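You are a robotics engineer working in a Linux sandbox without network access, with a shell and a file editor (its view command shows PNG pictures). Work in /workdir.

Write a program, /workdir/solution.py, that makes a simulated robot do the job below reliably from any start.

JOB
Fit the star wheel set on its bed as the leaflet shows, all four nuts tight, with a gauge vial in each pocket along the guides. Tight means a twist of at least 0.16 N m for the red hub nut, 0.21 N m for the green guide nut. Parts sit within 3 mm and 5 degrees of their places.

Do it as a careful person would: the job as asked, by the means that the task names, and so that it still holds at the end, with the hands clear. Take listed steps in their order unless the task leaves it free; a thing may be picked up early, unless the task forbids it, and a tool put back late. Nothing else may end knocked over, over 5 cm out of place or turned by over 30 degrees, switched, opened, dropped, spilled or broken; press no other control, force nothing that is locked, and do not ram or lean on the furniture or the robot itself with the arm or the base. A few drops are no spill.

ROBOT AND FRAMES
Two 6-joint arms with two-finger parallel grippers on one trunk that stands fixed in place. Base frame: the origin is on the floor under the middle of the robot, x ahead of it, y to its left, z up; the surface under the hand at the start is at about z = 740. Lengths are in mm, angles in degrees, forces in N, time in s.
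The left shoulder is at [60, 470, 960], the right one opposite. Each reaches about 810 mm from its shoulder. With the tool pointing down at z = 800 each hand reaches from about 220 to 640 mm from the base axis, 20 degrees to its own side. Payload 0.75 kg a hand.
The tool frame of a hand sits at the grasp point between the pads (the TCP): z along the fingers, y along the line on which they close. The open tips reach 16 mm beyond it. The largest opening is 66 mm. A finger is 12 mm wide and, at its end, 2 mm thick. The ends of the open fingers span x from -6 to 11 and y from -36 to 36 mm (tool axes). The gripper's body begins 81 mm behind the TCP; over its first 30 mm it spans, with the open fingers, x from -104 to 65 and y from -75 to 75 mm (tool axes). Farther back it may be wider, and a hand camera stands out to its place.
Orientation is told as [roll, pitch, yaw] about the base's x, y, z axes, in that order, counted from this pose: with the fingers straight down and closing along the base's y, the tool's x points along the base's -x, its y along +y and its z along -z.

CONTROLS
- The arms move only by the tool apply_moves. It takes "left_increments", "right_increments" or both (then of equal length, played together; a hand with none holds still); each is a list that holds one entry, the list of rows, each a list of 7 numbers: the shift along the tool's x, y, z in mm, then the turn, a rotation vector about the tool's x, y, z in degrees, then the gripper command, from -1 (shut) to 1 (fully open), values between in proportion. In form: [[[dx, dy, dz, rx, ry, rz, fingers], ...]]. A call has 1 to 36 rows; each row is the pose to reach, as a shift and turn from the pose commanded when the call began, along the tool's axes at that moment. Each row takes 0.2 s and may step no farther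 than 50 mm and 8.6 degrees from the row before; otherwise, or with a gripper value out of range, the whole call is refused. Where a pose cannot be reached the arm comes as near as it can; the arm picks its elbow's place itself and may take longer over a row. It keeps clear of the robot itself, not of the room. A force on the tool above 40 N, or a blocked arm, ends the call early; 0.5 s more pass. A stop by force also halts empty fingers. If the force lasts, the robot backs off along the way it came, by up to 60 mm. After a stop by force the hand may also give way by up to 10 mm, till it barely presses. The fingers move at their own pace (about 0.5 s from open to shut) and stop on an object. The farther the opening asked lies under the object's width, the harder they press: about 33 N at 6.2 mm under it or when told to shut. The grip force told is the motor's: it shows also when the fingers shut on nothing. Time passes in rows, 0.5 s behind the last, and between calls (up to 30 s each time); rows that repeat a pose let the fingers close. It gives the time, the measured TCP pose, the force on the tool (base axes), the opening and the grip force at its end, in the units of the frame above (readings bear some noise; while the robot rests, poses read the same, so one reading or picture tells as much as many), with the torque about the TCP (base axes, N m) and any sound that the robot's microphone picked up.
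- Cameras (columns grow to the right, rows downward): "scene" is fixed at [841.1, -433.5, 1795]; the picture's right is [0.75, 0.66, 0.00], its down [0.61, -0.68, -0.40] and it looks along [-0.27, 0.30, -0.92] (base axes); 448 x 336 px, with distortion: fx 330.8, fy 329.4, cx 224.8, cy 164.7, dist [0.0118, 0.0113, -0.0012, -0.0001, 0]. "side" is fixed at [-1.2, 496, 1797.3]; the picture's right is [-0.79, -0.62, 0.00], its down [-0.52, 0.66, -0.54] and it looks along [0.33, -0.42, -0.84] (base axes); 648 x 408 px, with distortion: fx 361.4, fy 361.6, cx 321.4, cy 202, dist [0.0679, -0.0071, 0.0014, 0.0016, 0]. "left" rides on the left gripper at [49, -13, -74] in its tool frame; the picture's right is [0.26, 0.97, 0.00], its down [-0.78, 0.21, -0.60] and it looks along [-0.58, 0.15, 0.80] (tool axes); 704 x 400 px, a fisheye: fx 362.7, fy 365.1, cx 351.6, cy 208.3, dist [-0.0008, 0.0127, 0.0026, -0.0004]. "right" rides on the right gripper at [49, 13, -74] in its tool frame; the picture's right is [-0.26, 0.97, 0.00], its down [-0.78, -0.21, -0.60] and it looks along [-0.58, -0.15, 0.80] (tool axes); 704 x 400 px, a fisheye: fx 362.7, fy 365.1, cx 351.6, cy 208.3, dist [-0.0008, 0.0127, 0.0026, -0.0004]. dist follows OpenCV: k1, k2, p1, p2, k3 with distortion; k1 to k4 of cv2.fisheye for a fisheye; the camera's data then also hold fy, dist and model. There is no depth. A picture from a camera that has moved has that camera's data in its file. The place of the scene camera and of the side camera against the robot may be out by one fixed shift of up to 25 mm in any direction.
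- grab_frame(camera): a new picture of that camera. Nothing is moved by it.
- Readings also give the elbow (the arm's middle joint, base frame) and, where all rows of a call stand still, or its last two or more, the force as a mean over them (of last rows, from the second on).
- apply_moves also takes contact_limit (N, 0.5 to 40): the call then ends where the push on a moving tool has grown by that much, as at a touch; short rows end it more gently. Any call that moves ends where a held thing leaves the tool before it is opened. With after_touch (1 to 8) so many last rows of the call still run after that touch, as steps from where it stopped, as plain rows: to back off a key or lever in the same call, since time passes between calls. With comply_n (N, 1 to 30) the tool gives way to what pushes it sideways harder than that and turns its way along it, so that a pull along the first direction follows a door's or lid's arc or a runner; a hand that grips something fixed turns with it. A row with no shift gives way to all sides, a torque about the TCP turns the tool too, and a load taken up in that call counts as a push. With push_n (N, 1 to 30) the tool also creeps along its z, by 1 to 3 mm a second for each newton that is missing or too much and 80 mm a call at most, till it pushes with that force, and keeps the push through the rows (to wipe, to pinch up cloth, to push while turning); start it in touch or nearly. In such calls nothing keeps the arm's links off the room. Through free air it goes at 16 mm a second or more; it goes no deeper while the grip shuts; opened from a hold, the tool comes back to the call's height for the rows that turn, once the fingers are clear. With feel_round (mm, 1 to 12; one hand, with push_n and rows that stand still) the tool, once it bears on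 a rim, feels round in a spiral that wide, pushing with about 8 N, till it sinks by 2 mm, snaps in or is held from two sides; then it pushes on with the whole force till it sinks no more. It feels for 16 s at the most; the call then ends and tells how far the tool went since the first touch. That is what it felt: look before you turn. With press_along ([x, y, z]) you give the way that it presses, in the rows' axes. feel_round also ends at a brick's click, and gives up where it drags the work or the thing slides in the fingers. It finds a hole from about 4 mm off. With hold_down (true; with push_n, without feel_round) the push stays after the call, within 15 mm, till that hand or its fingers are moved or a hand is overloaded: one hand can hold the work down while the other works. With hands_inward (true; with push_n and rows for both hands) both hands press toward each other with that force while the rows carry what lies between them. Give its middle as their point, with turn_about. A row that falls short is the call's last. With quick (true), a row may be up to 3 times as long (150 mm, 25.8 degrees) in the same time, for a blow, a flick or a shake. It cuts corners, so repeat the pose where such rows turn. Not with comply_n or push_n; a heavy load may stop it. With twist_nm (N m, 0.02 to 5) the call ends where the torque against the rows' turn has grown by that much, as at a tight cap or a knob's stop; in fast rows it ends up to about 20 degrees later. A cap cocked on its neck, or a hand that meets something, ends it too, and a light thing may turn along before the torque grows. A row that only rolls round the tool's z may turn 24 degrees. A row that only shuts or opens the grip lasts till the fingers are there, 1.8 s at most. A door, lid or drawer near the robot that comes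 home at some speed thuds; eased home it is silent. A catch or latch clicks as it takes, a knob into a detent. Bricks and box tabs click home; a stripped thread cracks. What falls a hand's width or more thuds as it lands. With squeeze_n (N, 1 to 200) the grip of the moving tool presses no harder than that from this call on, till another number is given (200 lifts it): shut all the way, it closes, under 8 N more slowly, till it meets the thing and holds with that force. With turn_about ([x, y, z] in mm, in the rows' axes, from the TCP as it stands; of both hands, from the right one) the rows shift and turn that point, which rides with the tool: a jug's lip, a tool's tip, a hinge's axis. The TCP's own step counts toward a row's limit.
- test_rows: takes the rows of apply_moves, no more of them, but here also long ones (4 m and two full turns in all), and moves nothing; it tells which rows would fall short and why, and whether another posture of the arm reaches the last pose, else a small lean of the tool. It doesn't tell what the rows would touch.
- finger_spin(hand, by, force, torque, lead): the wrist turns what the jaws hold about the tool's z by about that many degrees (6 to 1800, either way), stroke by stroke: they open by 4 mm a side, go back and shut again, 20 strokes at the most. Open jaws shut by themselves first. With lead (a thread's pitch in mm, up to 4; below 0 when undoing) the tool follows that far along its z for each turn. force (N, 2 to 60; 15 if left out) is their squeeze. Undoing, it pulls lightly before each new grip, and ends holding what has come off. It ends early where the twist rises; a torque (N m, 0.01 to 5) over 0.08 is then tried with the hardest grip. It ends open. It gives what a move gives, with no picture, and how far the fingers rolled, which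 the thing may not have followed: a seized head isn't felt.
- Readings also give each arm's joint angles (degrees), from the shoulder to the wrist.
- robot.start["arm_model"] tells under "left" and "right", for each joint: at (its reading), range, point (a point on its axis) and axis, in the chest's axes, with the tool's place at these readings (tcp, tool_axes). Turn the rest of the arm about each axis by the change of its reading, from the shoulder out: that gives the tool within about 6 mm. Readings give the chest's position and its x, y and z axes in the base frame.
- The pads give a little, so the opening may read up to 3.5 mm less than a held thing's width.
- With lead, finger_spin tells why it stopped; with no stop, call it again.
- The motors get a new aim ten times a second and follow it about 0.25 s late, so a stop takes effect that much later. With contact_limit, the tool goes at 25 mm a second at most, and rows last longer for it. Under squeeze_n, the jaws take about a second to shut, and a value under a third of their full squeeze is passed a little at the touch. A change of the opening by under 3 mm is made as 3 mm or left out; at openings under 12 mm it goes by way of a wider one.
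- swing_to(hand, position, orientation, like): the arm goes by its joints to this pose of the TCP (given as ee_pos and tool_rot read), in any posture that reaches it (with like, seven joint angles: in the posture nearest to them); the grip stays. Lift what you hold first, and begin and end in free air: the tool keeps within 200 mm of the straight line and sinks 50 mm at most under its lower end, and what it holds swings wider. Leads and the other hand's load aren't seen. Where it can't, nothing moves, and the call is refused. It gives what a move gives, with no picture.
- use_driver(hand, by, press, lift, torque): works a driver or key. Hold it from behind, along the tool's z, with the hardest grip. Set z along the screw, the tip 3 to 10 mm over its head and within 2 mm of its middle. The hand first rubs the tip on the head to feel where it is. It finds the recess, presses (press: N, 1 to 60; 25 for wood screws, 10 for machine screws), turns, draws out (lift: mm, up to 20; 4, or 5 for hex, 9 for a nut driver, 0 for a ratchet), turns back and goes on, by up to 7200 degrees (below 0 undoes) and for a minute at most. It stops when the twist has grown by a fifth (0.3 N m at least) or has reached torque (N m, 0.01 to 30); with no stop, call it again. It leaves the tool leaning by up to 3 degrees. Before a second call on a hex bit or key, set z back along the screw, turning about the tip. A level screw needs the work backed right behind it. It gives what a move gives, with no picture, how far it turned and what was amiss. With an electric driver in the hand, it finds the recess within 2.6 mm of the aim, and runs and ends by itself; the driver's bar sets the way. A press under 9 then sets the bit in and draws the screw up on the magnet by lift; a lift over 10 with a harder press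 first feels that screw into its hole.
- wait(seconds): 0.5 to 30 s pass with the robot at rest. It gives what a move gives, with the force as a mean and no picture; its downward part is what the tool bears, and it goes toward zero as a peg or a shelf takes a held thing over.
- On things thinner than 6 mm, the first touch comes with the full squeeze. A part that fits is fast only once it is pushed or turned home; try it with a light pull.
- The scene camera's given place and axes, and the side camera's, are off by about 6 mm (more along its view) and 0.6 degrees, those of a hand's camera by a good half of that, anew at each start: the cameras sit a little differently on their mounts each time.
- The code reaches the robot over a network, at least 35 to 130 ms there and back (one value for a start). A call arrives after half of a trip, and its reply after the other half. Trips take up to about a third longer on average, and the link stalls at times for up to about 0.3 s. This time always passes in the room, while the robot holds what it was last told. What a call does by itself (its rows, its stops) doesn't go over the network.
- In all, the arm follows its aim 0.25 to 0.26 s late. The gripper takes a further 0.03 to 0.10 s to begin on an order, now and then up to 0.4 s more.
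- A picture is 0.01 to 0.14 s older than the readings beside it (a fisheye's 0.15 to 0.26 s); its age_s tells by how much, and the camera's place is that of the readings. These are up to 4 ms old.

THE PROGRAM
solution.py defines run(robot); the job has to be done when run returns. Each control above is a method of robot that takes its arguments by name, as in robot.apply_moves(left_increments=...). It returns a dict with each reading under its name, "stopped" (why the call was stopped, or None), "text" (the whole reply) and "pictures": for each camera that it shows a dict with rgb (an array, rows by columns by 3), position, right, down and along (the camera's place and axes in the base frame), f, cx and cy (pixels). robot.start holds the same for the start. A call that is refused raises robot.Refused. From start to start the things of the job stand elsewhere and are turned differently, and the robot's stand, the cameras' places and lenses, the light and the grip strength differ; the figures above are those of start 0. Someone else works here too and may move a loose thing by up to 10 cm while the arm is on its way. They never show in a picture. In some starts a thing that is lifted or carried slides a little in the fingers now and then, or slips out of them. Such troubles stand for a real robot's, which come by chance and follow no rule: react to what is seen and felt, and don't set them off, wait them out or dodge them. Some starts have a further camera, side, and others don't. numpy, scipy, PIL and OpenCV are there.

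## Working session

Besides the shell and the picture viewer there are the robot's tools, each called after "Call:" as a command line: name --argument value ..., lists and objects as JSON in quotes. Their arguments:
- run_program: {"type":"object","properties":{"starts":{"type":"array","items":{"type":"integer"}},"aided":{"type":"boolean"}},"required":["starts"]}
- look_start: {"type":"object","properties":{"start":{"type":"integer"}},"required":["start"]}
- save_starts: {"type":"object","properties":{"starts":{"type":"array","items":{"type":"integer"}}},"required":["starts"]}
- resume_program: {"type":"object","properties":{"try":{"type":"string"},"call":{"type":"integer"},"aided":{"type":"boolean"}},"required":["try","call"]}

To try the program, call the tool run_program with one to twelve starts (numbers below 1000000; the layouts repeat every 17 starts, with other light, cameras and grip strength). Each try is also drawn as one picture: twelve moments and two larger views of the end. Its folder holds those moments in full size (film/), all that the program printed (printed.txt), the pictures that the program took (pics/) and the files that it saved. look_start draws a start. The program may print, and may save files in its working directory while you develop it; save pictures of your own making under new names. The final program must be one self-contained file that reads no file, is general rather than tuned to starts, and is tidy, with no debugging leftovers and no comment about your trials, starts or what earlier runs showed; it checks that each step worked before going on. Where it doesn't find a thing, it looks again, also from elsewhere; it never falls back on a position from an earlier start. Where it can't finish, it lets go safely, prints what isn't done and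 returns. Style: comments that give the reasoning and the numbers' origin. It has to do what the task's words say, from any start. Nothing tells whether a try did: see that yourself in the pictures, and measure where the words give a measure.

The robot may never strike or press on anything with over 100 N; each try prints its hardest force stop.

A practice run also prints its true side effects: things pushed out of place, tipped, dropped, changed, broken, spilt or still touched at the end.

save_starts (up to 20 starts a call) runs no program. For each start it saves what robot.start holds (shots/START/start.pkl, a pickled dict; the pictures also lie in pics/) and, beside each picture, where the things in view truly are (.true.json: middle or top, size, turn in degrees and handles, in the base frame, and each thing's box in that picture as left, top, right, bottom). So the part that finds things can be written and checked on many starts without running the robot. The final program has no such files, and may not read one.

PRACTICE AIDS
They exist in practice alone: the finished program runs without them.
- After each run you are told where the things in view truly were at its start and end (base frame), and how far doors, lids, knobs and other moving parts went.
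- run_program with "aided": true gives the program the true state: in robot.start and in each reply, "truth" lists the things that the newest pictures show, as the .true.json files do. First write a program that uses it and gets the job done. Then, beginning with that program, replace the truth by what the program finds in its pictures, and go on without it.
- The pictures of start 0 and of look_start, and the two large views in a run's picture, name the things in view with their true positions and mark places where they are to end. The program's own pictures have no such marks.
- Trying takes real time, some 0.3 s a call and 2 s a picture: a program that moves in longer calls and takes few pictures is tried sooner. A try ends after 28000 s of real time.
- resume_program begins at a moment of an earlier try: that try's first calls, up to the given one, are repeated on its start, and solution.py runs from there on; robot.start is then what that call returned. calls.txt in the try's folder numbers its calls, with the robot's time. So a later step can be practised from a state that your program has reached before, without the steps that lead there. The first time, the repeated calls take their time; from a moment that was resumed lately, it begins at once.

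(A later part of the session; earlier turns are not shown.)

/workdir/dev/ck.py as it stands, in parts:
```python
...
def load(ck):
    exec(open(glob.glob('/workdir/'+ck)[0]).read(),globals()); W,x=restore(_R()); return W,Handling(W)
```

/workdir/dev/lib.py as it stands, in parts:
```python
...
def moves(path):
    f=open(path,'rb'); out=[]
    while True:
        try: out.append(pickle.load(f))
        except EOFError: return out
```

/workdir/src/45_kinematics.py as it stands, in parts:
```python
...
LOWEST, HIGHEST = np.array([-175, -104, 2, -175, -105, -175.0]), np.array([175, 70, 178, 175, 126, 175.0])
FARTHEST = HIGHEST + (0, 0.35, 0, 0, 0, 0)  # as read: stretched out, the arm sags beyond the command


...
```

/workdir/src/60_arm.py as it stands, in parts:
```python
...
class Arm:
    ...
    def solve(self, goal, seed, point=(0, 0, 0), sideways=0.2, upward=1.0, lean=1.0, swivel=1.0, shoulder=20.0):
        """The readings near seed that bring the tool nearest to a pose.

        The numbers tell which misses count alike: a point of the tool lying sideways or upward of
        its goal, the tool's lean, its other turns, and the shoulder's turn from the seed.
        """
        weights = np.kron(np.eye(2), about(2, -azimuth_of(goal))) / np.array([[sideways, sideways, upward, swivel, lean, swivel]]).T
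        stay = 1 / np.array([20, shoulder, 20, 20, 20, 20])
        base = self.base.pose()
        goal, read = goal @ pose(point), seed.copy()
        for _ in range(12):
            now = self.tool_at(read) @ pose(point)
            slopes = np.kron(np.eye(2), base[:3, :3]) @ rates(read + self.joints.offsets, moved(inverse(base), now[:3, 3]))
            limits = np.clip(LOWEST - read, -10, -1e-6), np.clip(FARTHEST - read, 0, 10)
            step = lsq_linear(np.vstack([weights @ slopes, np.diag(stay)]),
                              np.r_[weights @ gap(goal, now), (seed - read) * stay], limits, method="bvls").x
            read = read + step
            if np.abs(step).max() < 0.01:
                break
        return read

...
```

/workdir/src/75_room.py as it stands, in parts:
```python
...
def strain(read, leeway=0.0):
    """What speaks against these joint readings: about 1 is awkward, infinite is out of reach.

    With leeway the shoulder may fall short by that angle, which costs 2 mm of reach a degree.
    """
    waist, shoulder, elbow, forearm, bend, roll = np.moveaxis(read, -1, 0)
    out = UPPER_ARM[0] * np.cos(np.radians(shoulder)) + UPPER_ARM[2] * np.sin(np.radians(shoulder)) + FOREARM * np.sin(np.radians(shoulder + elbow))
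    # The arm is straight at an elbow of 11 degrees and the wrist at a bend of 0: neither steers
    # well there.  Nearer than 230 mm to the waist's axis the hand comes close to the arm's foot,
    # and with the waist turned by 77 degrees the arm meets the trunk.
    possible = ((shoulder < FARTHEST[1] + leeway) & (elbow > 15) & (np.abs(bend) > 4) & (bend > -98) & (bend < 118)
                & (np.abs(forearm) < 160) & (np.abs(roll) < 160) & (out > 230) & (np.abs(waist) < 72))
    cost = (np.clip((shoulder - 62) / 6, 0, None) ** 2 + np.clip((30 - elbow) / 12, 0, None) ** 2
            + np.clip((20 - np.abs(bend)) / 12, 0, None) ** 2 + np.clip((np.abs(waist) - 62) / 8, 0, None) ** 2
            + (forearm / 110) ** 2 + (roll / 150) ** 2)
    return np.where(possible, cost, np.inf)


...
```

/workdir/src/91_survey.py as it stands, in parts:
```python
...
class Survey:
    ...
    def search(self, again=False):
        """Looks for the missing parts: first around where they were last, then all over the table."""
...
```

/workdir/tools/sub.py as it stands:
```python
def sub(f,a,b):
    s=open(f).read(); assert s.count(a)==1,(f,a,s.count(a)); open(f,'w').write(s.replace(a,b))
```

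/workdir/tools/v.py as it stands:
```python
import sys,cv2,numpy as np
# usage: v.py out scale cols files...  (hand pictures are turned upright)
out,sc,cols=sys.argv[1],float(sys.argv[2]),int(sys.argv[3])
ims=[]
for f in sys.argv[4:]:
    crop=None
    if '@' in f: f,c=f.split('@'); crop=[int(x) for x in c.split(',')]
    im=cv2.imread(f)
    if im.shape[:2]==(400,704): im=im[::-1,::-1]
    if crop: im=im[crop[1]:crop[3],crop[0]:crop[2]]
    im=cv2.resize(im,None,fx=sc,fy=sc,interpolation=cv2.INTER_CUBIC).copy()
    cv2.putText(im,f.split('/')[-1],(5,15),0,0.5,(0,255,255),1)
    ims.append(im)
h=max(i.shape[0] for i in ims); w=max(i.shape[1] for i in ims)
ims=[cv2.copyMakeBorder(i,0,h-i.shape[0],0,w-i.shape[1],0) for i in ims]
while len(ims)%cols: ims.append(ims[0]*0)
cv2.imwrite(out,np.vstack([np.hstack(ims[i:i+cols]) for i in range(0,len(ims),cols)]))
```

View /tmp/a.png

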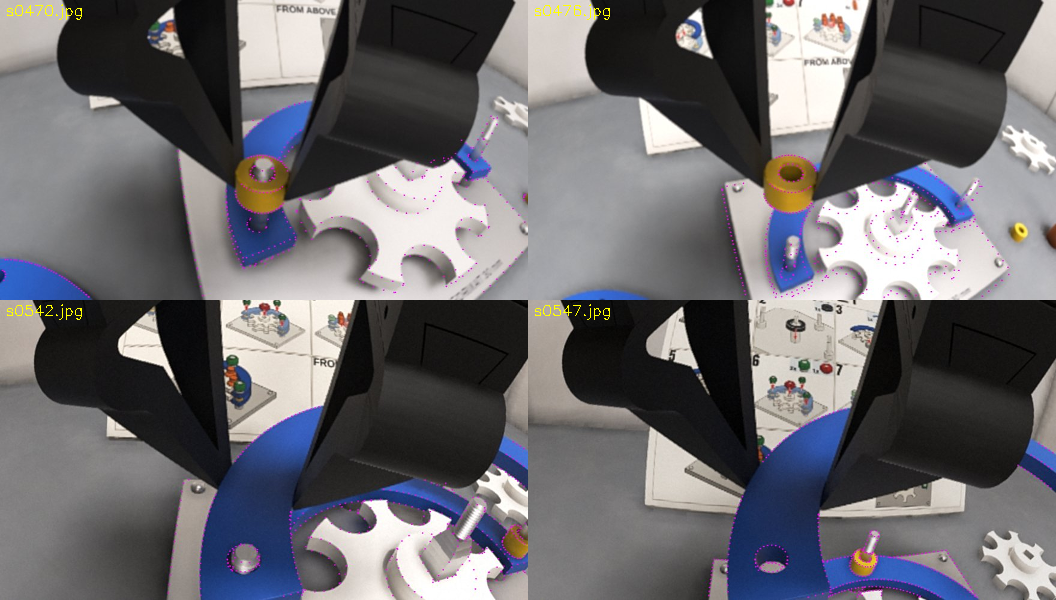

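```bash
cd /workdir && cat > /tmp/el.py <<'E'
import pickle,sys,glob,numpy as np
np.set_printoptions(precision=1,suppress=True,linewidth=200)
R=[]
for p in sorted(glob.glob('runs/04[1-9]_*/moves.pkl')+glob.glob('runs/05*/moves.pkl')):
    f=open(p,'rb')
    while True:
        try: x=pickle.load(f)
        except Exception: break
        n,side,before,read,cmd,held,force=x[:7]
        R.append((p[5:18],n,read,cmd,before))
C=np.array([r[3] for r in R]); D=C-np.array([r[2] for r in R])
for lo,hi in ((0,14),(14,17),(17,19),(19,21),(21,22),(22,23),(23,24),(24,25),(25,26),(26,28),(28,30),(30,34),(34,40)):
    m=(C[:,2]>=lo)&(C[:,2]<hi)
    if m.any(): print(lo,hi,m.sum(),'bad',((np.abs(D[m,1])>2.6)|(np.abs(D[m,2])>2.2)).sum(),'elbow lag pct',np.percentile(D[m,2],[5,50,95]))
for r,c,d in zip(R,C,D):
    if c[2]<27 and (abs(d[1])>2.6 or abs(d[2])>2.2): print(r[0],r[1],c,d)
E
python /tmp/el.py
```

```text
0 14 5 bad 3 elbow lag pct [-3.7 -3.1  0.5]
14 17 52 bad 47 elbow lag pct [-4.1 -1.1  2.1]
17 19 33 bad 19 elbow lag pct [-2.6  0.1  3.5]
19 21 36 bad 13 elbow lag pct [-3.1 -0.1  2.9]
21 22 23 bad 11 elbow lag pct [-104.4   -1.9    0.9]
22 23 19 bad 6 elbow lag pct [-3.2 -1.3  1.4]
23 24 29 bad 6 elbow lag pct [-103.2   -1.3    1.4]
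24 25 35 bad 8 elbow lag pct [-2.9 -1.1  0.8]
25 26 38 bad 10 elbow lag pct [-101.    -0.8    0.7]
26 28 73 bad 19 elbow lag pct [-99.   -0.8   0.6]
28 30 242 bad 41 elbow lag pct [-1.9 -0.7  0.7]
30 34 812 bad 175 elbow lag pct [-1.8 -0.6  0.5]
34 40 4505 bad 842 elbow lag pct [-1.6 -0.6  0.5]
041_start52/m 53 [ 34.1  39.7  19.8  16.7  69.7 -33.1] [  0.1 -23.5  -7.3  -0.3   3.1   1.1]
041_start53/m 512 [-38.3  54.6  26.5  -2.3  73.3  -4.3] [-0.1 -3.3  0.2 -0.1 -0.5  0.2]
041_start53/m 513 [-38.3  54.6  26.5  -2.3  73.3  -4.3] [-0.1 -3.2 -0.1  0.2 -0.3 -0.1]
041_start55/m 1448 [37.8 58.7 27.   0.8 61.7  2.7] [ 38.1  78.  -98.9  -0.7  -2.7   0.1]
041_start55/m 1483 [37.8 58.7 27.   0.8 61.7  2.7] [ 38.2  78.7 -99.2  -0.5  -3.1  -0. ]
041_start55/m 1694 [-35.1  61.8  19.7   3.1  66.8  -0.4] [-0.1 -2.2  2.5  0.  -1.4 -0. ]
041_start55/m 1867 [-33.7  60.9  21.6  -1.   65.7   7.6] [ 0.3  0.9 -3.6 -0.4  1.5  0.5]
041_start55/m 1915 [-35.4  61.6  20.    4.4  66.8  -0.8] [-0.   0.7 -3.5  0.1  1.5 -0.2]
041_start56/m 305 [39.5 59.5 22.   2.5 65.9  0.1] [  40.8   78.8 -104.     0.3    1.9    0.9]
041_start56/m 343 [39.5 59.5 22.   2.5 65.9  0.1] [  41.    79.4 -104.4    0.4    2.2    0.8]
041_start56/m 375 [39.5 59.5 22.   2.5 65.9  0.1] [  41.    79.7 -104.4    0.4    2.2    0.8]
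041_start56/m 407 [39.5 59.5 22.   2.5 65.9  0.1] [  41.    79.7 -104.4    0.4    2.2    0.8]
041_start56/m 535 [38.6 63.  22.6  1.9 77.5  0.3] [ 0.2  0.6 -3.1 -0.   1.3  0.3]
041_start56/m 544 [38.3 69.1 22.3  2.5 74.7 -0.2] [-0.1  0.9 -2.5 -0.   1.9 -0.2]
041_start56/m 668 [39.5 59.  23.   2.2 65.4  0.1] [  41.    78.2 -102.9   -0.4    1.3    1.1]
041_start56/m 700 [39.5 59.  23.   2.2 65.4  0.1] [  41.2   78.9 -103.4   -0.3    1.3    1. ]
041_start56/m 730 [39.5 59.  23.   2.2 65.4  0.1] [  41.2   79.1 -103.4   -0.3    1.3    1. ]
041_start56/m 1411 [-36.   55.1  24.9  -4.7  62.1   7.1] [ 0.  -3.9  6.2 -0.2 -3.9  0.4]
041_start56/m 1414 [-36.3  56.2  26.   -4.4  61.5   6.7] [-0.3 -3.2  0.4  0.3 -0.8 -0.4]
041_start56/m 1513 [ 37.9  61.6  16.2   9.8  55.6 -11.7] [-0.1 -0.6 -2.4  0.1  0.8  0.1]
041_start56/m 1514 [ 38.3  65.6  16.2   9.5  55.6 -11.3] [ 0.2  2.3 -6.3 -0.4  2.8  0.9]
041_start57/m 53 [ 33.   37.5  24.   20.5  67.4 -30.7] [  0.  -18.3  -2.7  -0.1   1.2   0.4]
041_start59/m 345 [-34.5  60.3  22.9  -1.1  59.4  -0.2] [-0.2 -2.7 -1.3  0.3  0.5 -0.1]
041_start59/m 839 [-31.9  57.9  26.2  -2.1  73.    3.9] [ 0.1 -3.2 -0.7  0.   0.2 -0.2]
041_start60/m 356 [-32.2  70.   16.2  -1.4  76.5  -2.2] [ 0.1  4.  -1.2  0.1  0.5 -0. ]
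041_start60/m 358 [-32.1  70.   17.   -1.6  75.6  -2.2] [ 0.2  4.2  1.  -0.1 -0.8 -0.1]
041_start60/m 359 [-32.1  70.   17.   -1.3  75.4  -2.2] [ 0.2  4.2 -0.3  0.1 -0.3 -0.1]
041_start60/m 360 [-32.1  70.   15.8  -1.3  75.6  -2.2] [ 0.1  4.1 -1.1 -0.1  0.2  0. ]
041_start60/m 361 [-32.1  70.   15.4  -1.5  75.5  -2.2] [ 0.2  3.6  0.5 -0.1 -0.8  0.1]
041_start60/m 362 [-32.1  70.   17.   -1.3  74.7  -2.1] [ 0.2  4.1  1.   0.1 -1.   0. ]
041_start60/m 363 [-32.1  60.4  18.1  -1.3  75.1  -2.1] [ 0.1 -3.3  0.2  0.  -0.4 -0.2]
041_start60/m 366 [-32.4  68.5  15.6  -1.3  77.9  -2.4] [-0.1  2.8 -1.2 -0.1  0.4 -0.2]
041_start60/m 369 [-32.4  70.   16.2  -1.3  76.4  -2.5] [-0.1  3.3 -3.3  0.1  1.4 -0.4]
041_start60/m 370 [-32.2  70.   15.   -1.2  76.3  -2.3] [ 0.2  3.6 -0.1 -0.1 -0.6  0.4]
041_start60/m 371 [-32.1  70.   15.8  -1.4  75.9  -1.9] [ 0.2  4.2 -0.4 -0.1 -0.1  0.1]
041_start60/m 372 [-32.1  70.   16.3  -1.4  76.1  -2.2] [ 0.2  4.2  0.1 -0.2 -0.3  0. ]
041_start60/m 373 [-32.1  70.   16.5  -1.4  75.7  -2.2] [ 0.3  4.2  0.4 -0.2 -0.7 -0.1]
041_start60/m 374 [-32.1  70.   16.9  -1.4  75.   -2.2] [ 0.2  3.8 -0.4 -0.1 -0.1  0. ]
041_start60/m 375 [-32.2  70.   15.9  -1.4  75.3  -2.2] [ 0.2  3.7 -1.5 -0.   0.2  0.1]
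041_start60/m 376 [-32.1  70.   15.2  -1.2  75.   -2.2] [ 0.2  4.1 -2.2 -0.   0.5 -0. ]
041_start60/m 377 [-32.1  70.   15.2  -1.4  74.8  -2.2] [ 0.1  4.  -1.6  0.1  0.6 -0. ]
041_start60/m 378 [-32.2  70.   15.2  -1.2  74.5  -2.2] [ 0.2  4.1 -2.2 -0.   0.7  0.1]
041_start60/m 379 [-32.1  70.   15.3  -1.4  74.3  -2.2] [ 0.1  3.8 -2.4 -0.1  0.9 -0.2]
041_start60/m 380 [-32.1  62.6  15.7  -1.4  75.   -2.2] [ 0.1 -4.9  3.6 -0.  -1.9 -0.1]
041_start60/m 386 [-32.2  64.3  22.3  -1.4  73.3  -2.6] [ 0.1 -1.6 -2.4  0.   1.3 -0.1]
041_start60/m 390 [-32.1  69.5  17.2  -1.4  75.9  -2.1] [ 0.2  3.7  1.3 -0.  -1.1  0.1]
041_start60/m 391 [-32.1  70.   16.1  -1.4  76.4  -2.1] [ 0.1  4.2 -1.   0.1  0.2  0. ]
041_start60/m 392 [-32.1  70.   15.4  -1.4  76.1  -2.1] [ 0.2  3.7 -2.   0.   0.8 -0. ]
041_start60/m 393 [-32.1  70.   15.1  -1.4  75.9  -2.1] [ 0.1  4.  -1.3  0.   0.7 -0.1]
041_start60/m 394 [-32.1  70.   16.3  -1.4  75.6  -2.1] [ 0.2  4.   0.6  0.2 -0.6 -0.1]
041_start60/m 395 [-32.1  70.   17.   -1.3  74.9  -2.1] [ 0.2  3.7 -1.1  0.   0.3  0.2]
041_start60/m 396 [-32.1  70.   15.4  -1.4  75.1  -2. ] [ 0.2  3.5 -3.6  0.1  1.8  0.2]
041_start60/m 397 [-32.1  70.   15.2  -1.4  74.9  -2. ] [ 0.1  4.  -0.5  0.1 -0.   0.2]
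041_start60/m 398 [-32.1  70.   16.5  -1.4  74.6  -2. ] [ 0.1  3.8 -1.5  0.   0.6 -0.1]
041_start60/m 399 [-32.1  70.   15.3  -1.4  74.4  -2.1] [ 0.1  4.2 -0.9  0.1  0.   0.1]
041_start60/m 400 [-32.1  60.3  18.2  -1.4  73.8  -2.1] [ 0.  -6.9  7.   0.  -4.4  0. ]
041_start60/m 403 [-32.3  70.   12.6  -1.4  80.1  -2.4] [-0.2  4.  -3.1  0.2  1.4 -0.4]
041_start60/m 406 [-32.4  70.   16.2  -1.3  76.8  -2.5] [-0.1  3.4 -2.6 -0.1  1.3  0.1]
041_start60/m 407 [-32.2  70.   14.9  -1.4  76.7  -2.1] [ 0.2  3.   1.2  0.  -1.1  0. ]
041_start60/m 408 [-32.1  70.   17.   -1.4  76.   -2.1] [ 0.1  4.2  0.1  0.1 -0.4  0.1]
041_start60/m 409 [-32.1  70.   15.7  -1.4  76.3  -2.1] [ 0.   4.   0.7  0.  -0.6  0.1]
041_start60/m 410 [-32.2  70.   17.   -1.4  76.   -2.1] [ 0.2  3.8  0.  -0.1 -0.5  0.2]
041_start60/m 411 [-32.1  70.   15.8  -1.4  75.9  -2. ] [ 0.1  4.2 -1.5  0.2  0.6  0. ]
041_start60/m 412 [-32.1  70.   15.1  -1.3  75.9  -2.1] [ 0.3  4.2 -1.  -0.   0.2 -0. ]
041_start60/m 413 [-32.   70.   16.3  -1.4  75.6  -2.1] [ 0.1  3.7  1.3  0.1 -1.2  0. ]
041_start60/m 414 [-32.1  70.   17.2  -1.4  74.7  -2.1] [ 0.1  4.1  1.4  0.1 -1.5  0.1]
041_start60/m 415 [-32.1  70.   17.2  -1.4  74.4  -2.1] [ 0.2  4.2  1.   0.  -0.9  0. ]
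041_start60/m 416 [-32.   70.   17.2  -1.4  74.2  -2.1] [ 0.1  4.2  0.5 -0.  -0.7 -0. ]
041_start60/m 417 [-32.1  70.   16.   -1.4  74.1  -2.1] [ 0.1  4.2 -1.1  0.   0.2 -0.1]
041_start60/m 418 [-32.1  70.   15.6  -1.4  74.3  -2.1] [ 0.2  4.  -1.9  0.1  0.9  0.1]
041_start60/m 419 [-32.1  70.   15.3  -1.4  74.1  -2.1] [ 0.2  3.9 -0.1 -0.1 -0.3 -0. ]
041_start60/m 420 [-32.1  60.   18.7  -1.4  73.   -2.1] [ 0.1 -2.9  0.4  0.  -0.   0.1]
041_start63/m 460 [-32.9  68.5  23.6   5.1  65.3 -19.7] [ 0.2  0.2 -2.3 -0.1  1.  -0.1]
041_start63/m 463 [-32.8  70.   21.7   5.4  66.5 -19.7] [ 0.2  0.9 -2.9  0.3  1.5 -0.3]
041_start63/m 467 [-32.8  62.1  20.    4.7  72.1 -17.8] [ 0.1 -3.1 -0.3  0.1  0.   0.2]
041_start63/m 468 [-37.5  55.7  25.1  -3.8  75.5   0.5] [-0.1 -2.7 -0.8 -0.2  0.5  0.4]
041_start63/m 692 [-31.4  62.7  21.4  -3.6  76.4   0.4] [-0.1  0.2 -2.4 -0.1  0.8  0. ]
041_start63/m 1253 [39.2 59.4 25.9 -3.2 61.6 -0.9] [  38.9   79.3 -100.6   -0.6   -2.1    0.6]
041_start63/m 1288 [39.2 59.4 25.9 -3.2 61.6 -0.9] [  39.1   79.9 -101.    -0.7   -2.5    0.7]
041_start63/m 1323 [39.2 59.4 25.9 -3.2 61.6 -0.9] [  39.1   80.  -101.    -0.7   -2.5    0.7]
041_start63/m 1360 [39.2 59.4 25.9 -3.2 61.6 -0.9] [  39.1   80.1 -101.    -0.7   -2.5    0.7]
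041_start63/m 1393 [39.3 59.4 25.9 -3.2 61.6 -0.9] [  39.    80.1 -100.9   -0.7   -2.5    0.7]
041_start63/m 1425 [39.3 59.4 25.9 -3.2 61.6 -0.9] [  39.    80.1 -100.9   -0.7   -2.5    0.7]
041_start63/m 1457 [39.3 59.4 25.9 -3.2 61.6 -0.9] [  39.1   80.1 -100.9   -0.7   -2.5    0.7]
041_start64/m 672 [-33.7  62.5  18.4   6.6  66.4  -9.4] [-0.1  0.3 -2.8  0.1  1.2 -0.2]
041_start64/m 674 [-33.5  64.9  16.    6.6  67.8  -9.2] [-0.  -2.9  2.2  0.2 -1.8 -0.2]
041_start64/m 675 [-33.7  63.6  19.4   6.6  65.8  -9.4] [-0.1 -2.8 -1.2 -0.1  0.4  0. ]
041_start64/m 690 [-33.6  68.3  15.2   6.4  66.4  -9. ] [ 0.   1.2 -3.8 -0.3  1.3  0.5]
041_start64/m 691 [-33.6  59.8  15.2   6.4  66.4  -9. ] [ 0.1 -4.4  0.9  0.1 -1.1 -0.2]
041_start64/m 693 [-33.5  59.8  19.2   6.9  64.6  -9.7] [ 0.1 -3.2 -0.7  0.3  0.1 -0.4]
042_start55/m 158 [-54.5  67.3  14.   -3.9 114.6 -22.1] [ 0.   1.4 -4.5 -0.4  2.  -0.4]
042_start55/m 186 [-27.1  70.   16.3   3.3  82.5  -8.5] [-0.1 -1.5 -2.3  0.1  1.  -0. ]
042_start55/m 188 [-27.2  62.2  18.2   3.3  86.1  -8.5] [-0.1 -6.   5.4  0.  -2.7 -0.3]
042_start55/m 213 [-25.9  59.7  24.7   4.6  77.4  -7.2] [-0.1 -3.1 -0.8 -0.1  0.2  0. ]
042_start60/m 108 [ 62.1  63.7  17.3  -9.4  74.7 -18.4] [-0.1 -4.3  1.   0.  -0.9  0.2]
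042_start66/m 104 [-54.9  65.   21.6   4.3  43.2  19.2] [-0.1 -3.8  1.1 -0.  -1.  -0.1]
044_start105/ 1139 [ 39.5  59.1  21.5   5.9  50.9 -12.3] [-0.1  0.3 -2.7  0.1  1.1  0.5]
044_start106/ 1262 [-35.1  61.1  21.2   3.6  66.2  -0.8] [-0.1  0.3 -2.8 -0.   1.   0.3]
044_start108/ 175 [-31.5  61.8  22.7   3.7  61.3  -1. ] [ 0.  -2.2 -2.6 -0.3  1.3  0.4]
044_start111/ 688 [-32.2  61.5  24.6  -1.2  73.6  -2.6] [ 0.1  0.2 -2.2 -0.2  1.   0.3]
044_start111/ 1138 [-34.5  61.5  16.1   0.3  53.3  -5.2] [ 0.1 -0.1 -2.5  0.3  0.7 -0.5]
044_start111/ 1139 [-34.8  65.5  16.1   0.3  53.3  -5.2] [-0.2  1.1 -5.4 -0.   2.8 -0.2]
044_start112/ 473 [-34.5  69.7  18.8  10.7  68.5 -19.5] [ 0.2 -0.1 -2.7  0.3  0.9 -0.3]
044_start112/ 1259 [-33.7  60.7  22.8  -0.5  65.3   2.5] [ 0.3  1.3 -4.  -0.4  1.8  0.3]
044_start115/ 1085 [-32.5  60.6  18.6 -10.   52.6  18.2] [ 0.1 -2.4  2.3 -0.3 -1.6  0.4]
044_start116/ 420 [40.  62.1 24.5 -0.3 74.7  0.2] [-0.   0.8 -3.2  0.2  1.5 -0.2]
044_start116/ 712 [-35.2  59.6  26.7   0.9  84.9   5.7] [ 0.1  0.1 -2.2 -0.3  0.8  0. ]
044_start117/ 1349 [-36.7  63.8  26.6   0.   31.3  -1.5] [ 0.  -2.6 -1.8  0.   0.7  0.1]
044_start118/ 453 [-35.   70.   17.6  11.3  69.8 -23.9] [ 0.1  0.7 -2.6  0.2  1.4 -0.4]
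044_start118/ 455 [-35.2  69.7  13.4  11.3  72.7 -23.1] [ 0.1  1.1 -3.6 -0.   1.5  0.1]
044_start118/ 469 [-35.   64.4  15.8  10.9  74.2 -21.6] [ 0.1 -5.5  3.1  0.1 -2.3 -0.2]
044_start118/ 694 [-32.9  61.2  24.9   1.1  74.2  -3.6] [ 0.3  0.6 -2.8 -0.1  0.9 -0.3]
050_start121/ 471 [-31.9  69.7  20.1  -2.1  73.2  -4.1] [ 0.2  5.4  1.2  0.  -1.   0.4]
050_start121/ 472 [-31.9  69.7  19.9  -2.   77.6  -3.7] [ 0.1  4.8 -0.4  0.1 -0.1  0.1]
050_start121/ 473 [-32.   65.5  20.2  -2.   76.6  -4. ] [ 0.3  0.6  5.8  0.  -3.6  0.2]
050_start121/ 474 [-31.7  65.4  20.2  -2.   80.6  -3.7] [ 0.2  1.6  2.6  0.  -1.6  0.3]
050_start121/ 481 [-31.9  65.   20.8  -2.2  77.6  -3.9] [ 0.1  1.2  4.   0.  -2.6 -0. ]
050_start121/ 489 [-32.1  70.   15.2  -2.1  77.   -4.1] [-0.1  5.4 -0.  -0.  -0.9 -0.2]
050_start121/ 614 [-32.8  64.1  23.1   3.9  64.3 -17.8] [-0.2 -0.1 -2.4  0.2  0.3 -0.8]
050_start122/ 383 [40.4 62.4 18.2 -2.1 80.1 -0.4] [ 0.  -3.4  0.6 -0.  -0.7 -0. ]
050_start127/ 857 [-32.1  61.4  24.1  -1.   73.9  -0.1] [ 0.3  0.9 -3.4 -0.   1.3 -0.2]
050_start127/ 1339 [-34.4  63.6  21.8  -0.5  46.3  -2.2] [ 0.2 -3.1 -0.5 -0.2  0.2  0.3]
050_start128/ 543 [-33.1  69.8  18.2   6.8  64.4 -18.4] [ 0.1  3.8 -0.2  0.  -0.3 -0.4]
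050_start128/ 544 [-33.4  70.   19.1   6.8  64.  -18.6] [ 0.1  3.7  0.2 -0.1 -0.7  0.1]
050_start128/ 545 [-33.4  67.3  12.5   6.6  68.5 -17.9] [ 0.1  1.5 -3.7 -0.1  1.3  0.2]
050_start128/ 548 [-33.3  69.9  16.2   6.5  67.6 -17.3] [ 0.1  4.  -2.5 -0.   1.1  0. ]
050_start128/ 553 [-28.2  59.7  24.8   1.9  69.5  -8.5] [-0.  -3.2 -0.6  0.1 -0.  -0.2]
050_start128/ 594 [-33.1  59.7  24.9   5.9  63.4 -18.7] [ 0.1 -2.8 -1.2  0.   0.5  0.2]
050_start129/ 470 [-35.1  59.2  25.8  11.4  67.9 -19.2] [-0.2 -3.2 -1.  -0.   0.3  0. ]
050_start129/ 1321 [37.2 64.  19.2  0.8 54.9  2.3] [-0.   0.7 -3.   0.2  1.2 -0.2]
```

```bash
cd /workdir && PYTHONPATH=tools python - <<'E'
from sub import sub
sub('src/45_kinematics.py','''FARTHEST = HIGHEST + (0, 0.35, 0, 0, 0, 0)  # as read: stretched out, the arm sags beyond the command
''','''# As read.  Stretched out, the arm sags beyond the command; with the elbow under 23 degrees the shoulder sticks.
NEAREST, FARTHEST = LOWEST + (0, 0, 21, 0, 0, 0), HIGHEST + (0, 0.35, 0, 0, 0, 0)
''')
sub('src/60_arm.py','np.clip(LOWEST - read, -10, -1e-6)','np.clip(NEAREST - read, -10, -1e-6)')
sub('src/75_room.py','(elbow > 15)','(elbow > 19)')
E
grep -n "TROUBLE" runs/050_start127/out.txt; grep -B12 -A14 "^TROUBLE.*sticks" runs/050_start127/out.txt | sed -e 's/\(vial 0[^|]*| \)\{5,\}/... /' | cut -c1-300 | head -90
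```

```text
98:TROUBLE 190 the right arm was stopped: stopped in row 7 (right hand): the held thing left the tool; the commanded pose is now the measured one
337:TROUBLE 670 the left arm was stopped: stopped in row 13 (left hand): the force on the tool passed its limit at 40 N (the readings are from after the stop); the commanded pose is now the measured one
355:TROUBLE 727 the left arm was stopped: stopped in row 13 (left hand): the force on the tool passed its limit at 41 N (the readings are from after the stop); the commanded pose is now the measured one
712:TROUBLE 1501 the vial at -67.5 degrees sticks 3 mm above its seat
717:TROUBLE 1509 the vial at -67.5 degrees sticks 4 mm above its seat
       > rel [4.3 0.1 20.6] tilt [-1.3 0.0] top 20.6 TRUE [3.4 0.3 21.0] 0
     n1487 rel [2.3 -0.0 20.0] tilt [-0.9 0.1] lag 0.63 q1 60.9 f [-3.5 -2.3 8.1] w 18.2
     n1488 rel [-3.9 -0.1 7.4] tilt [0.8 -0.1] lag -0.44 q1 61.7 f [-5.5 -4.5 1.3] w 18.2
     n1489 rel [-1.1 -0.5 1.0] tilt [0.2 -0.1] lag -0.43 q1 62.6 f [-2.4 -2.1 1.9] w 18.2
     n1490 rel [2.6 0.1 0.4] tilt [-0.3 -0.0] lag -0.38 q1 63.4 f [-5.9 -4.8 2.5] w 18.2
   look 1492 bed 0.65 n94 x0 [0.2 -0.1 0.3 0.0 0.0 -0.0] | wheel 0.43 n535 x55 [0.9 1.3 -0.3 -0.1 -0.8 0.4] | greenN 0.60 n290 x1 | greenN 0.64 n206 x1 [-1.4 2.8 0.5 0.0 0.0 0.0] | vial 0.52 n64 x1 | redN 0.48 n138 x2 | guide 0.59 n155 x7 | greenN 0.68 n105 x0 | vial* 0.51 n214 x1 [0.2 0.0 0.5 -0.1 
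       > rel [3.4 0.5 0.0] tilt [-1.5 0.1] top 0.0 TRUE [3.4 0.3 0.0] 0
  LET GO
   look 1498 bed 0.75 n348 x2 [0.6 -0.3 -0.3 0.1 -0.1 -0.1] | wheel 0.36 n547 x23 [1.7 2.5 -2.3 -0.2 -0.2 0.2] | greenN 0.73 n304 x1 [0.5 1.6 2.1 0.1 0.0 -0.0] | spacer 0.86 n32 x1 [-2.4 0.6 3.3 -0.0 0.0 -0.0] | vial 0.61 n62 x2 [-0.8 -2.5 2.1 0.0 -0.1 0.0] | vial 0.69 n121 x2 [-1.6 -2.7 2.9 -0.0 -0
  INSPECT [-0.3 0.4 2.9 -0.2 -0.1]
   look 1501 bed 0.75 n328 x2 [0.3 0.3 -0.4 0.1 0.0 -0.1] | wheel 0.37 n577 x25 [1.5 2.4 -2.1 -0.1 -0.2 0.2] | greenN 0.71 n306 x3 [0.6 1.3 1.5 -0.0 0.0 -0.1] | spacer 0.79 n31 x1 [-2.0 0.6 2.7 0.0 0.0 -0.0] | vial 0.60 n61 x1 [-0.6 -2.2 1.9 0.0 -0.0 0.0] | vial 0.72 n122 x2 [-1.5 -2.4 2.7 -0.0 -0.0
  INSPECT [-0.3 0.4 2.9 -0.3 -0.1]
TROUBLE 1501 the vial at -67.5 degrees sticks 3 mm above its seat
   look 1506 bed 0.76 n332 x3 [0.4 0.1 -0.2 0.0 -0.0 -0.1] | wheel 0.39 n563 x22 [1.3 2.2 -1.7 -0.1 -0.1 0.1] | greenN 0.72 n307 x1 [0.5 1.4 1.8 0.0 -0.0 -0.0] | spacer 0.89 n30 x0 [-1.6 0.5 2.2 0.0 0.0 -0.0] | vial 0.62 n62 x1 [-0.6 -2.2 1.8 -0.0 -0.0 0.0] | vial 0.76 n119 x1 [-1.4 -2.4 2.5 -0.0 -0
  INSPECT [-0.3 0.5 2.6 -0.2 -0.1]
   look 1509 bed 0.73 n338 x5 [-0.1 -0.1 -0.3 0.0 0.1 -0.1] | wheel 0.39 n593 x22 [1.2 2.0 -1.8 -0.1 -0.2 0.2] | greenN 0.69 n309 x2 [0.5 1.7 1.7 -0.0 -0.0 0.0] | spacer 0.84 n32 x1 [-3.3 0.9 4.4 0.0 0.0 -0.0] | vial 0.66 n61 x1 [-0.5 -1.6 1.3 0.0 -0.0 0.0] | vial 0.71 n120 x1 [-1.1 -2.0 2.1 -0.0 -0
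  INSPECT [-0.5 0.3 3.7 -0.2 -0.3]
TROUBLE 1509 the vial at -67.5 degrees sticks 4 mm above its seat
TAKE n1509 t2750 vial cost 0.4 p0.4 r T0 g44 (633,-22) L44 a1 h0 c0.0 q[61, 44, 4, 29] -> r T0 g44 (633,-22) L44 a7 h0 c0.0 q[62, 43, 15, 30]
   look 1514 vial 0.80 n144 x1 [1.1 -0.1 -2.4 0.0 0.1 0.0]
   look 1517 vial 0.77 n181 x2 [1.6 0.1 -2.3 -0.0 -0.1 0.0]
   look 1523 vial* 0.63 n300 x3 [3.1 -0.2 -2.3 -0.5 -1.0 -0.0]
  hold err [-0.5 -0.5 1.1] [0.5 1.0 0.0] w 18.2 truth ([639.0, -22.0, 875.0], [844.0, 906.0], 112.0, 1)
THREAD n1523 t2770 the vial at -67.5 degrees entry 44.0 r T0 g43 (633,-22) L43 a1 h0 c0.0 q[62, 42, 6, 31]
     n1524 rel [0.2 0.9 92.5] tilt [0.1 0.1] lag -0.73 q1 57.0 f [-8.3 -5.5 -1.1] w 18.2
   look 1526 bed none | vial 0.80 n41 x7 [-2.8 -1.6 0.8 -0.0 0.2 0.2] | greenN 0.73 n123 x20 [-3.0 1.5 1.7 0.0 0.1 -0.3] | vial 0.64 n122 x1 [-0.2 -2.6 3.4 0.0 -0.1 0.1] | redN 0.79 n27 x1 [-0.6 -0.6 1.3 -0.1 0.0 -0.0] | guide 0.81 n151 x3 | vial* 0.63 n299 x0 [1.1 -0.3 -1.1 -0.1 -0.1 -0.0]
       > rel [0.6 -0.5 91.6] tilt [-0.1 -0.1] top 91.6 TRUE [2.0 0.2 91.0] 2
     n1527 rel [-2.5 0.3 49.9] tilt [0.4 -0.2] lag -0.82 q1 58.1 f [1.1 1.9 1.9] w 18.2
   look 1529 bed 0.90 n65 x0 [0.1 -0.1 0.1 -0.0 -0.0 -0.0] | wheel 0.42 n122 x2 | vial 0.60 n22 x0 [0.0 -2.3 2.0 -0.0 -0.0 0.0] | greenN 0.87 n43 x1 | greenN 0.78 n205 x1 [-1.1 1.6 1.3 -0.0 -0.1 -0.1] | vial 0.73 n92 x1 [-0.4 -1.5 1.4 0.0 -0.0 -0.0] | vial 0.57 n39 x0 [-0.8 -1.5 1.8 -0.0 0.0 -0.0] |
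       > rel [-2.5 0.7 48.6] tilt [0.7 -0.1] top 48.6 TRUE [-1.6 0.5 48.0] 2
     n1530 rel [1.6 -0.5 42.1] tilt [-0.9 -0.2] lag -0.64 q1 58.2 f [6.9 4.7 8.9] w 18.2
     n1531 rel [-1.1 -0.1 43.0] tilt [0.1 0.1] lag -0.49 q1 58.4 f [-7.7 -6.4 1.8] w 18.2
```

```bash
cd /workdir && grep -h "SEATED.*\(vial\|wheel\)" runs/050_start*/out.txt | python -c "
import sys,re,numpy as np
for l in sys.stdin:
    m=re.search(r'the (.*?) \(\[(\S+), (\S+), (\S+)\], .*\], (\S+), (\S+)\)',l)
    if not m: print(l); continue
    x,y,z,yaw,t=map(float,m.groups()[1:]); hub=np.array([614.4 if x>600 and 'wheel' in l or 'vial' in l and x-58*np.cos(np.radians(float(m[1].split()[2])))>590 else 564.4,30.2])
    if 'wheel' in l: print('|W',m[1][0],(yaw+45)%90-45,end=' ' if 'lower' in l else '  ')
    else:
        a=np.radians(float(m[1].split()[2])); d=np.array([x,y])-hub; r=d@[np.cos(a),np.sin(a)]-58; s=d@[-np.sin(a),np.cos(a)]; print('(%.1f %.1f z%d t%d)'%(r,s,z,t),end='\n' if '-67.5' in l else ' ')
"; cat src/40_parts.py | sed -n 1,60p; python tools/v.py /tmp/a.png 1 1 runs/050_start127/s1501.jpg
```

```text
|W l 0.0 |W u 0.0  (-2.0 0.4 z783 t0) (-0.9 -0.4 z783 t0) (-1.5 -1.1 z783 t0) (-0.0 -1.7 z783 t0)
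|W l 0.0 |W u 0.0  (-1.8 -1.8 z783 t0) (0.8 -1.8 z783 t0) (-1.5 -1.1 z783 t0) (-0.2 0.5 z783 t0)
|W l 0.0 |W u 0.0  |W l 0.0 |W u 0.0  (-0.7 0.9 z783 t0) (-0.9 -0.4 z783 t0) (-1.9 -0.1 z783 t0) (0.3 -0.8 z783 t0)
|W l 0.0 |W u 0.0  (-1.6 1.3 z783 t0) (0.6 1.3 z783 t0) (-1.0 0.2 z783 t0) (-0.6 -0.4 z783 t0)
|W l 0.0 |W u 0.0  (-2.1 2.6 z783 t0) (-0.1 -2.2 z783 t0) (-0.4 1.6 z783 t0) (0.7 0.1 z783 t0)
|W l 0.0 |W u 0.0  (-1.6 1.3 z783 t0) (-2.2 0.2 z783 t0) (-1.9 -0.1 z783 t0) (0.9 -2.1 z783 t0)
|W l 0.0 |W u 0.0  (-0.1 -0.4 z783 t0) (0.9 0.4 z783 t0) (-1.1 -2.0 z783 t0) (0.3 -0.8 z783 t0)
|W l 0.0 |W u 0.0  (-0.1 -0.4 z783 t0) (0.4 -0.9 z783 t0) (-1.0 0.2 z783 t0) (-0.0 -1.7 z783 t0)
|W l 0.0 |W u 0.0  (-2.1 2.6 z783 t0) (-0.4 0.9 z783 t0) (-1.0 0.2 z783 t0) (-0.0 -1.7 z783 t0)
|W l 0.0 |W u 0.0  (-0.5 -1.3 z783 t0) (0.0 0.0 z783 t0) (-1.0 0.2 z783 t0) (0.3 -0.8 z783 t0)


# ---------------------------------------------------------------------------------------------
# The set and the hand.  All sizes are measured on them in pictures of the hand cameras.
# ---------------------------------------------------------------------------------------------

TABLE = 740.0
WALLS = 640.0  # they stand this far to the left and to the right of the robot's middle
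# The bed's frame lies on the plate under the shaft, x toward the middle post.
PLATE, PLATE_ENDS = 12.0, (-80.2, 114.6)  # its thickness, and from where to where it goes along x
POSTS = [88 * heading(angle) for angle in (0, 90, -90)]
POST_TOP, SHAFT_TOP = 60.0, 72.0
BED = Shape(Solid(box(*PLATE_ENDS, -120, 120), [(1, 0.6 - PLATE), (1, -0.6)]),
            Solid(box(-1, 1, -1, 1), [(7, 0), (7, 47.6), (4.3, 55)]),
            lathe([(3.5, 55), (3.5, SHAFT_TOP)]),
            *(lathe(profile, at=post[:2]) for post in POSTS
              for profile in ([(10, 0), (10, 12)], [(4, 12), (4, 42.3)], [(3.5, 42.3), (3.5, POST_TOP)])))


def wheel_shape():
    """A disc of radius 64 with eight pockets of radius 16 on radius 58, a boss and a square hole."""
    lip = math.degrees(math.acos((64 ** 2 + 58 ** 2 - 16 ** 2) / (2 * 64 * 58)))
    mouth = math.degrees(math.acos((16 ** 2 + 58 ** 2 - 64 ** 2) / (2 * 16 * 58)))
    outline = []
    for angle in np.arange(22.5, 360, 45):
        outline += [arc(64, angle - 45 + lip, angle - lip, count=4)[:-1],
                    arc(16, angle + 180 + mouth, angle + 180 - mouth, 58 * heading(angle)[:2], 15)[:-1]]
    square = [box(-7.4, 7.4, -7.4, 7.4)]
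    return Shape(Solid(np.vstack(outline), [(1, 0), (1, 10)], square), Solid(arc(22), [(1, 10), (1, 22)], square))


def nut_shape(radius, bevel):
    """A knob with six lobes, the first along x, on a round foot; its top is bevelled from a height."""
    outline = arc(1, count=72) * (1 + 0.07 * np.cos(np.arange(72) * np.pi / 6))[:, None]
    return Shape(lathe([(10.6, 0), (10.6, 8.1)]), lathe([(6.9, 26), (6.9, 26.2)]),
                 Solid(outline, [(radius - 1.4, 8.1), (radius, 9.8), (radius, bevel), (radius - 1.8, 26)]))


WHEEL = wheel_shape()
GUIDE = Shape(Solid(np.vstack([arc(100, -99, 99, count=60), arc(74, 99, -99, count=60)]), [(1, 0), (1, 10)],
                    [arc(4.5, middle=post[:2], count=24) for post in POSTS]))
COLLAR = Shape(lathe([(21, 0), (21, 12)], bore=10.7))
SPACER = Shape(lathe([(9.5, 0), (10, 1), (10, 11), (9.5, 12)], bore=4.5))
RED_NUT, GREEN_NUT = nut_shape(20.2, 24.2), nut_shape(13.7, 22.6)
VIAL = Shape(lathe([(14, 0), (15, 1.5), (15, 42), (13.6, 48.7), (8.4, 52.7), (8.4, 58.5)]), lathe([(9.8, 58.5), (9.8, 62)]))

# Cuts through a finger from its root to its tip: z, then x from and to, then y from and to,
# counted outward from half the opening.
FINGER = np.array([(-81, -29, 14, 9, 24), (-67, -29, 26.5, 7.8, 22.7), (-60, -27, 30, 7.1, 22.6), (-53, -25, 29.5, 6.5, 22.4),
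                   (-46, -22.6, 25, 5.8, 22.4), (-38, -19.9, 19.8, 5.1, 22.4), (15.3, -1.7, 8.3, 0.25, 2)])
# The corners of the gripper's body, as the task gives them, and of the wrist behind it.
HAND_CORNERS = np.vstack([level(box(-104, 65, -75, 75), -81), level(box(-104, 65, -75, 75), -130), level(box(-45, 45, -45, 45), -245)])


def finger_rings(opening, side):
    return np.array([level(box(x0, x1, *sorted(side * (opening / 2 + np.array([y0, y1])))), z) for z, x0, x1, y0, y1 in FINGER])


class Fingers:
    """The fingers as a shape: the outlines of their wedges, and what they hide."""
```

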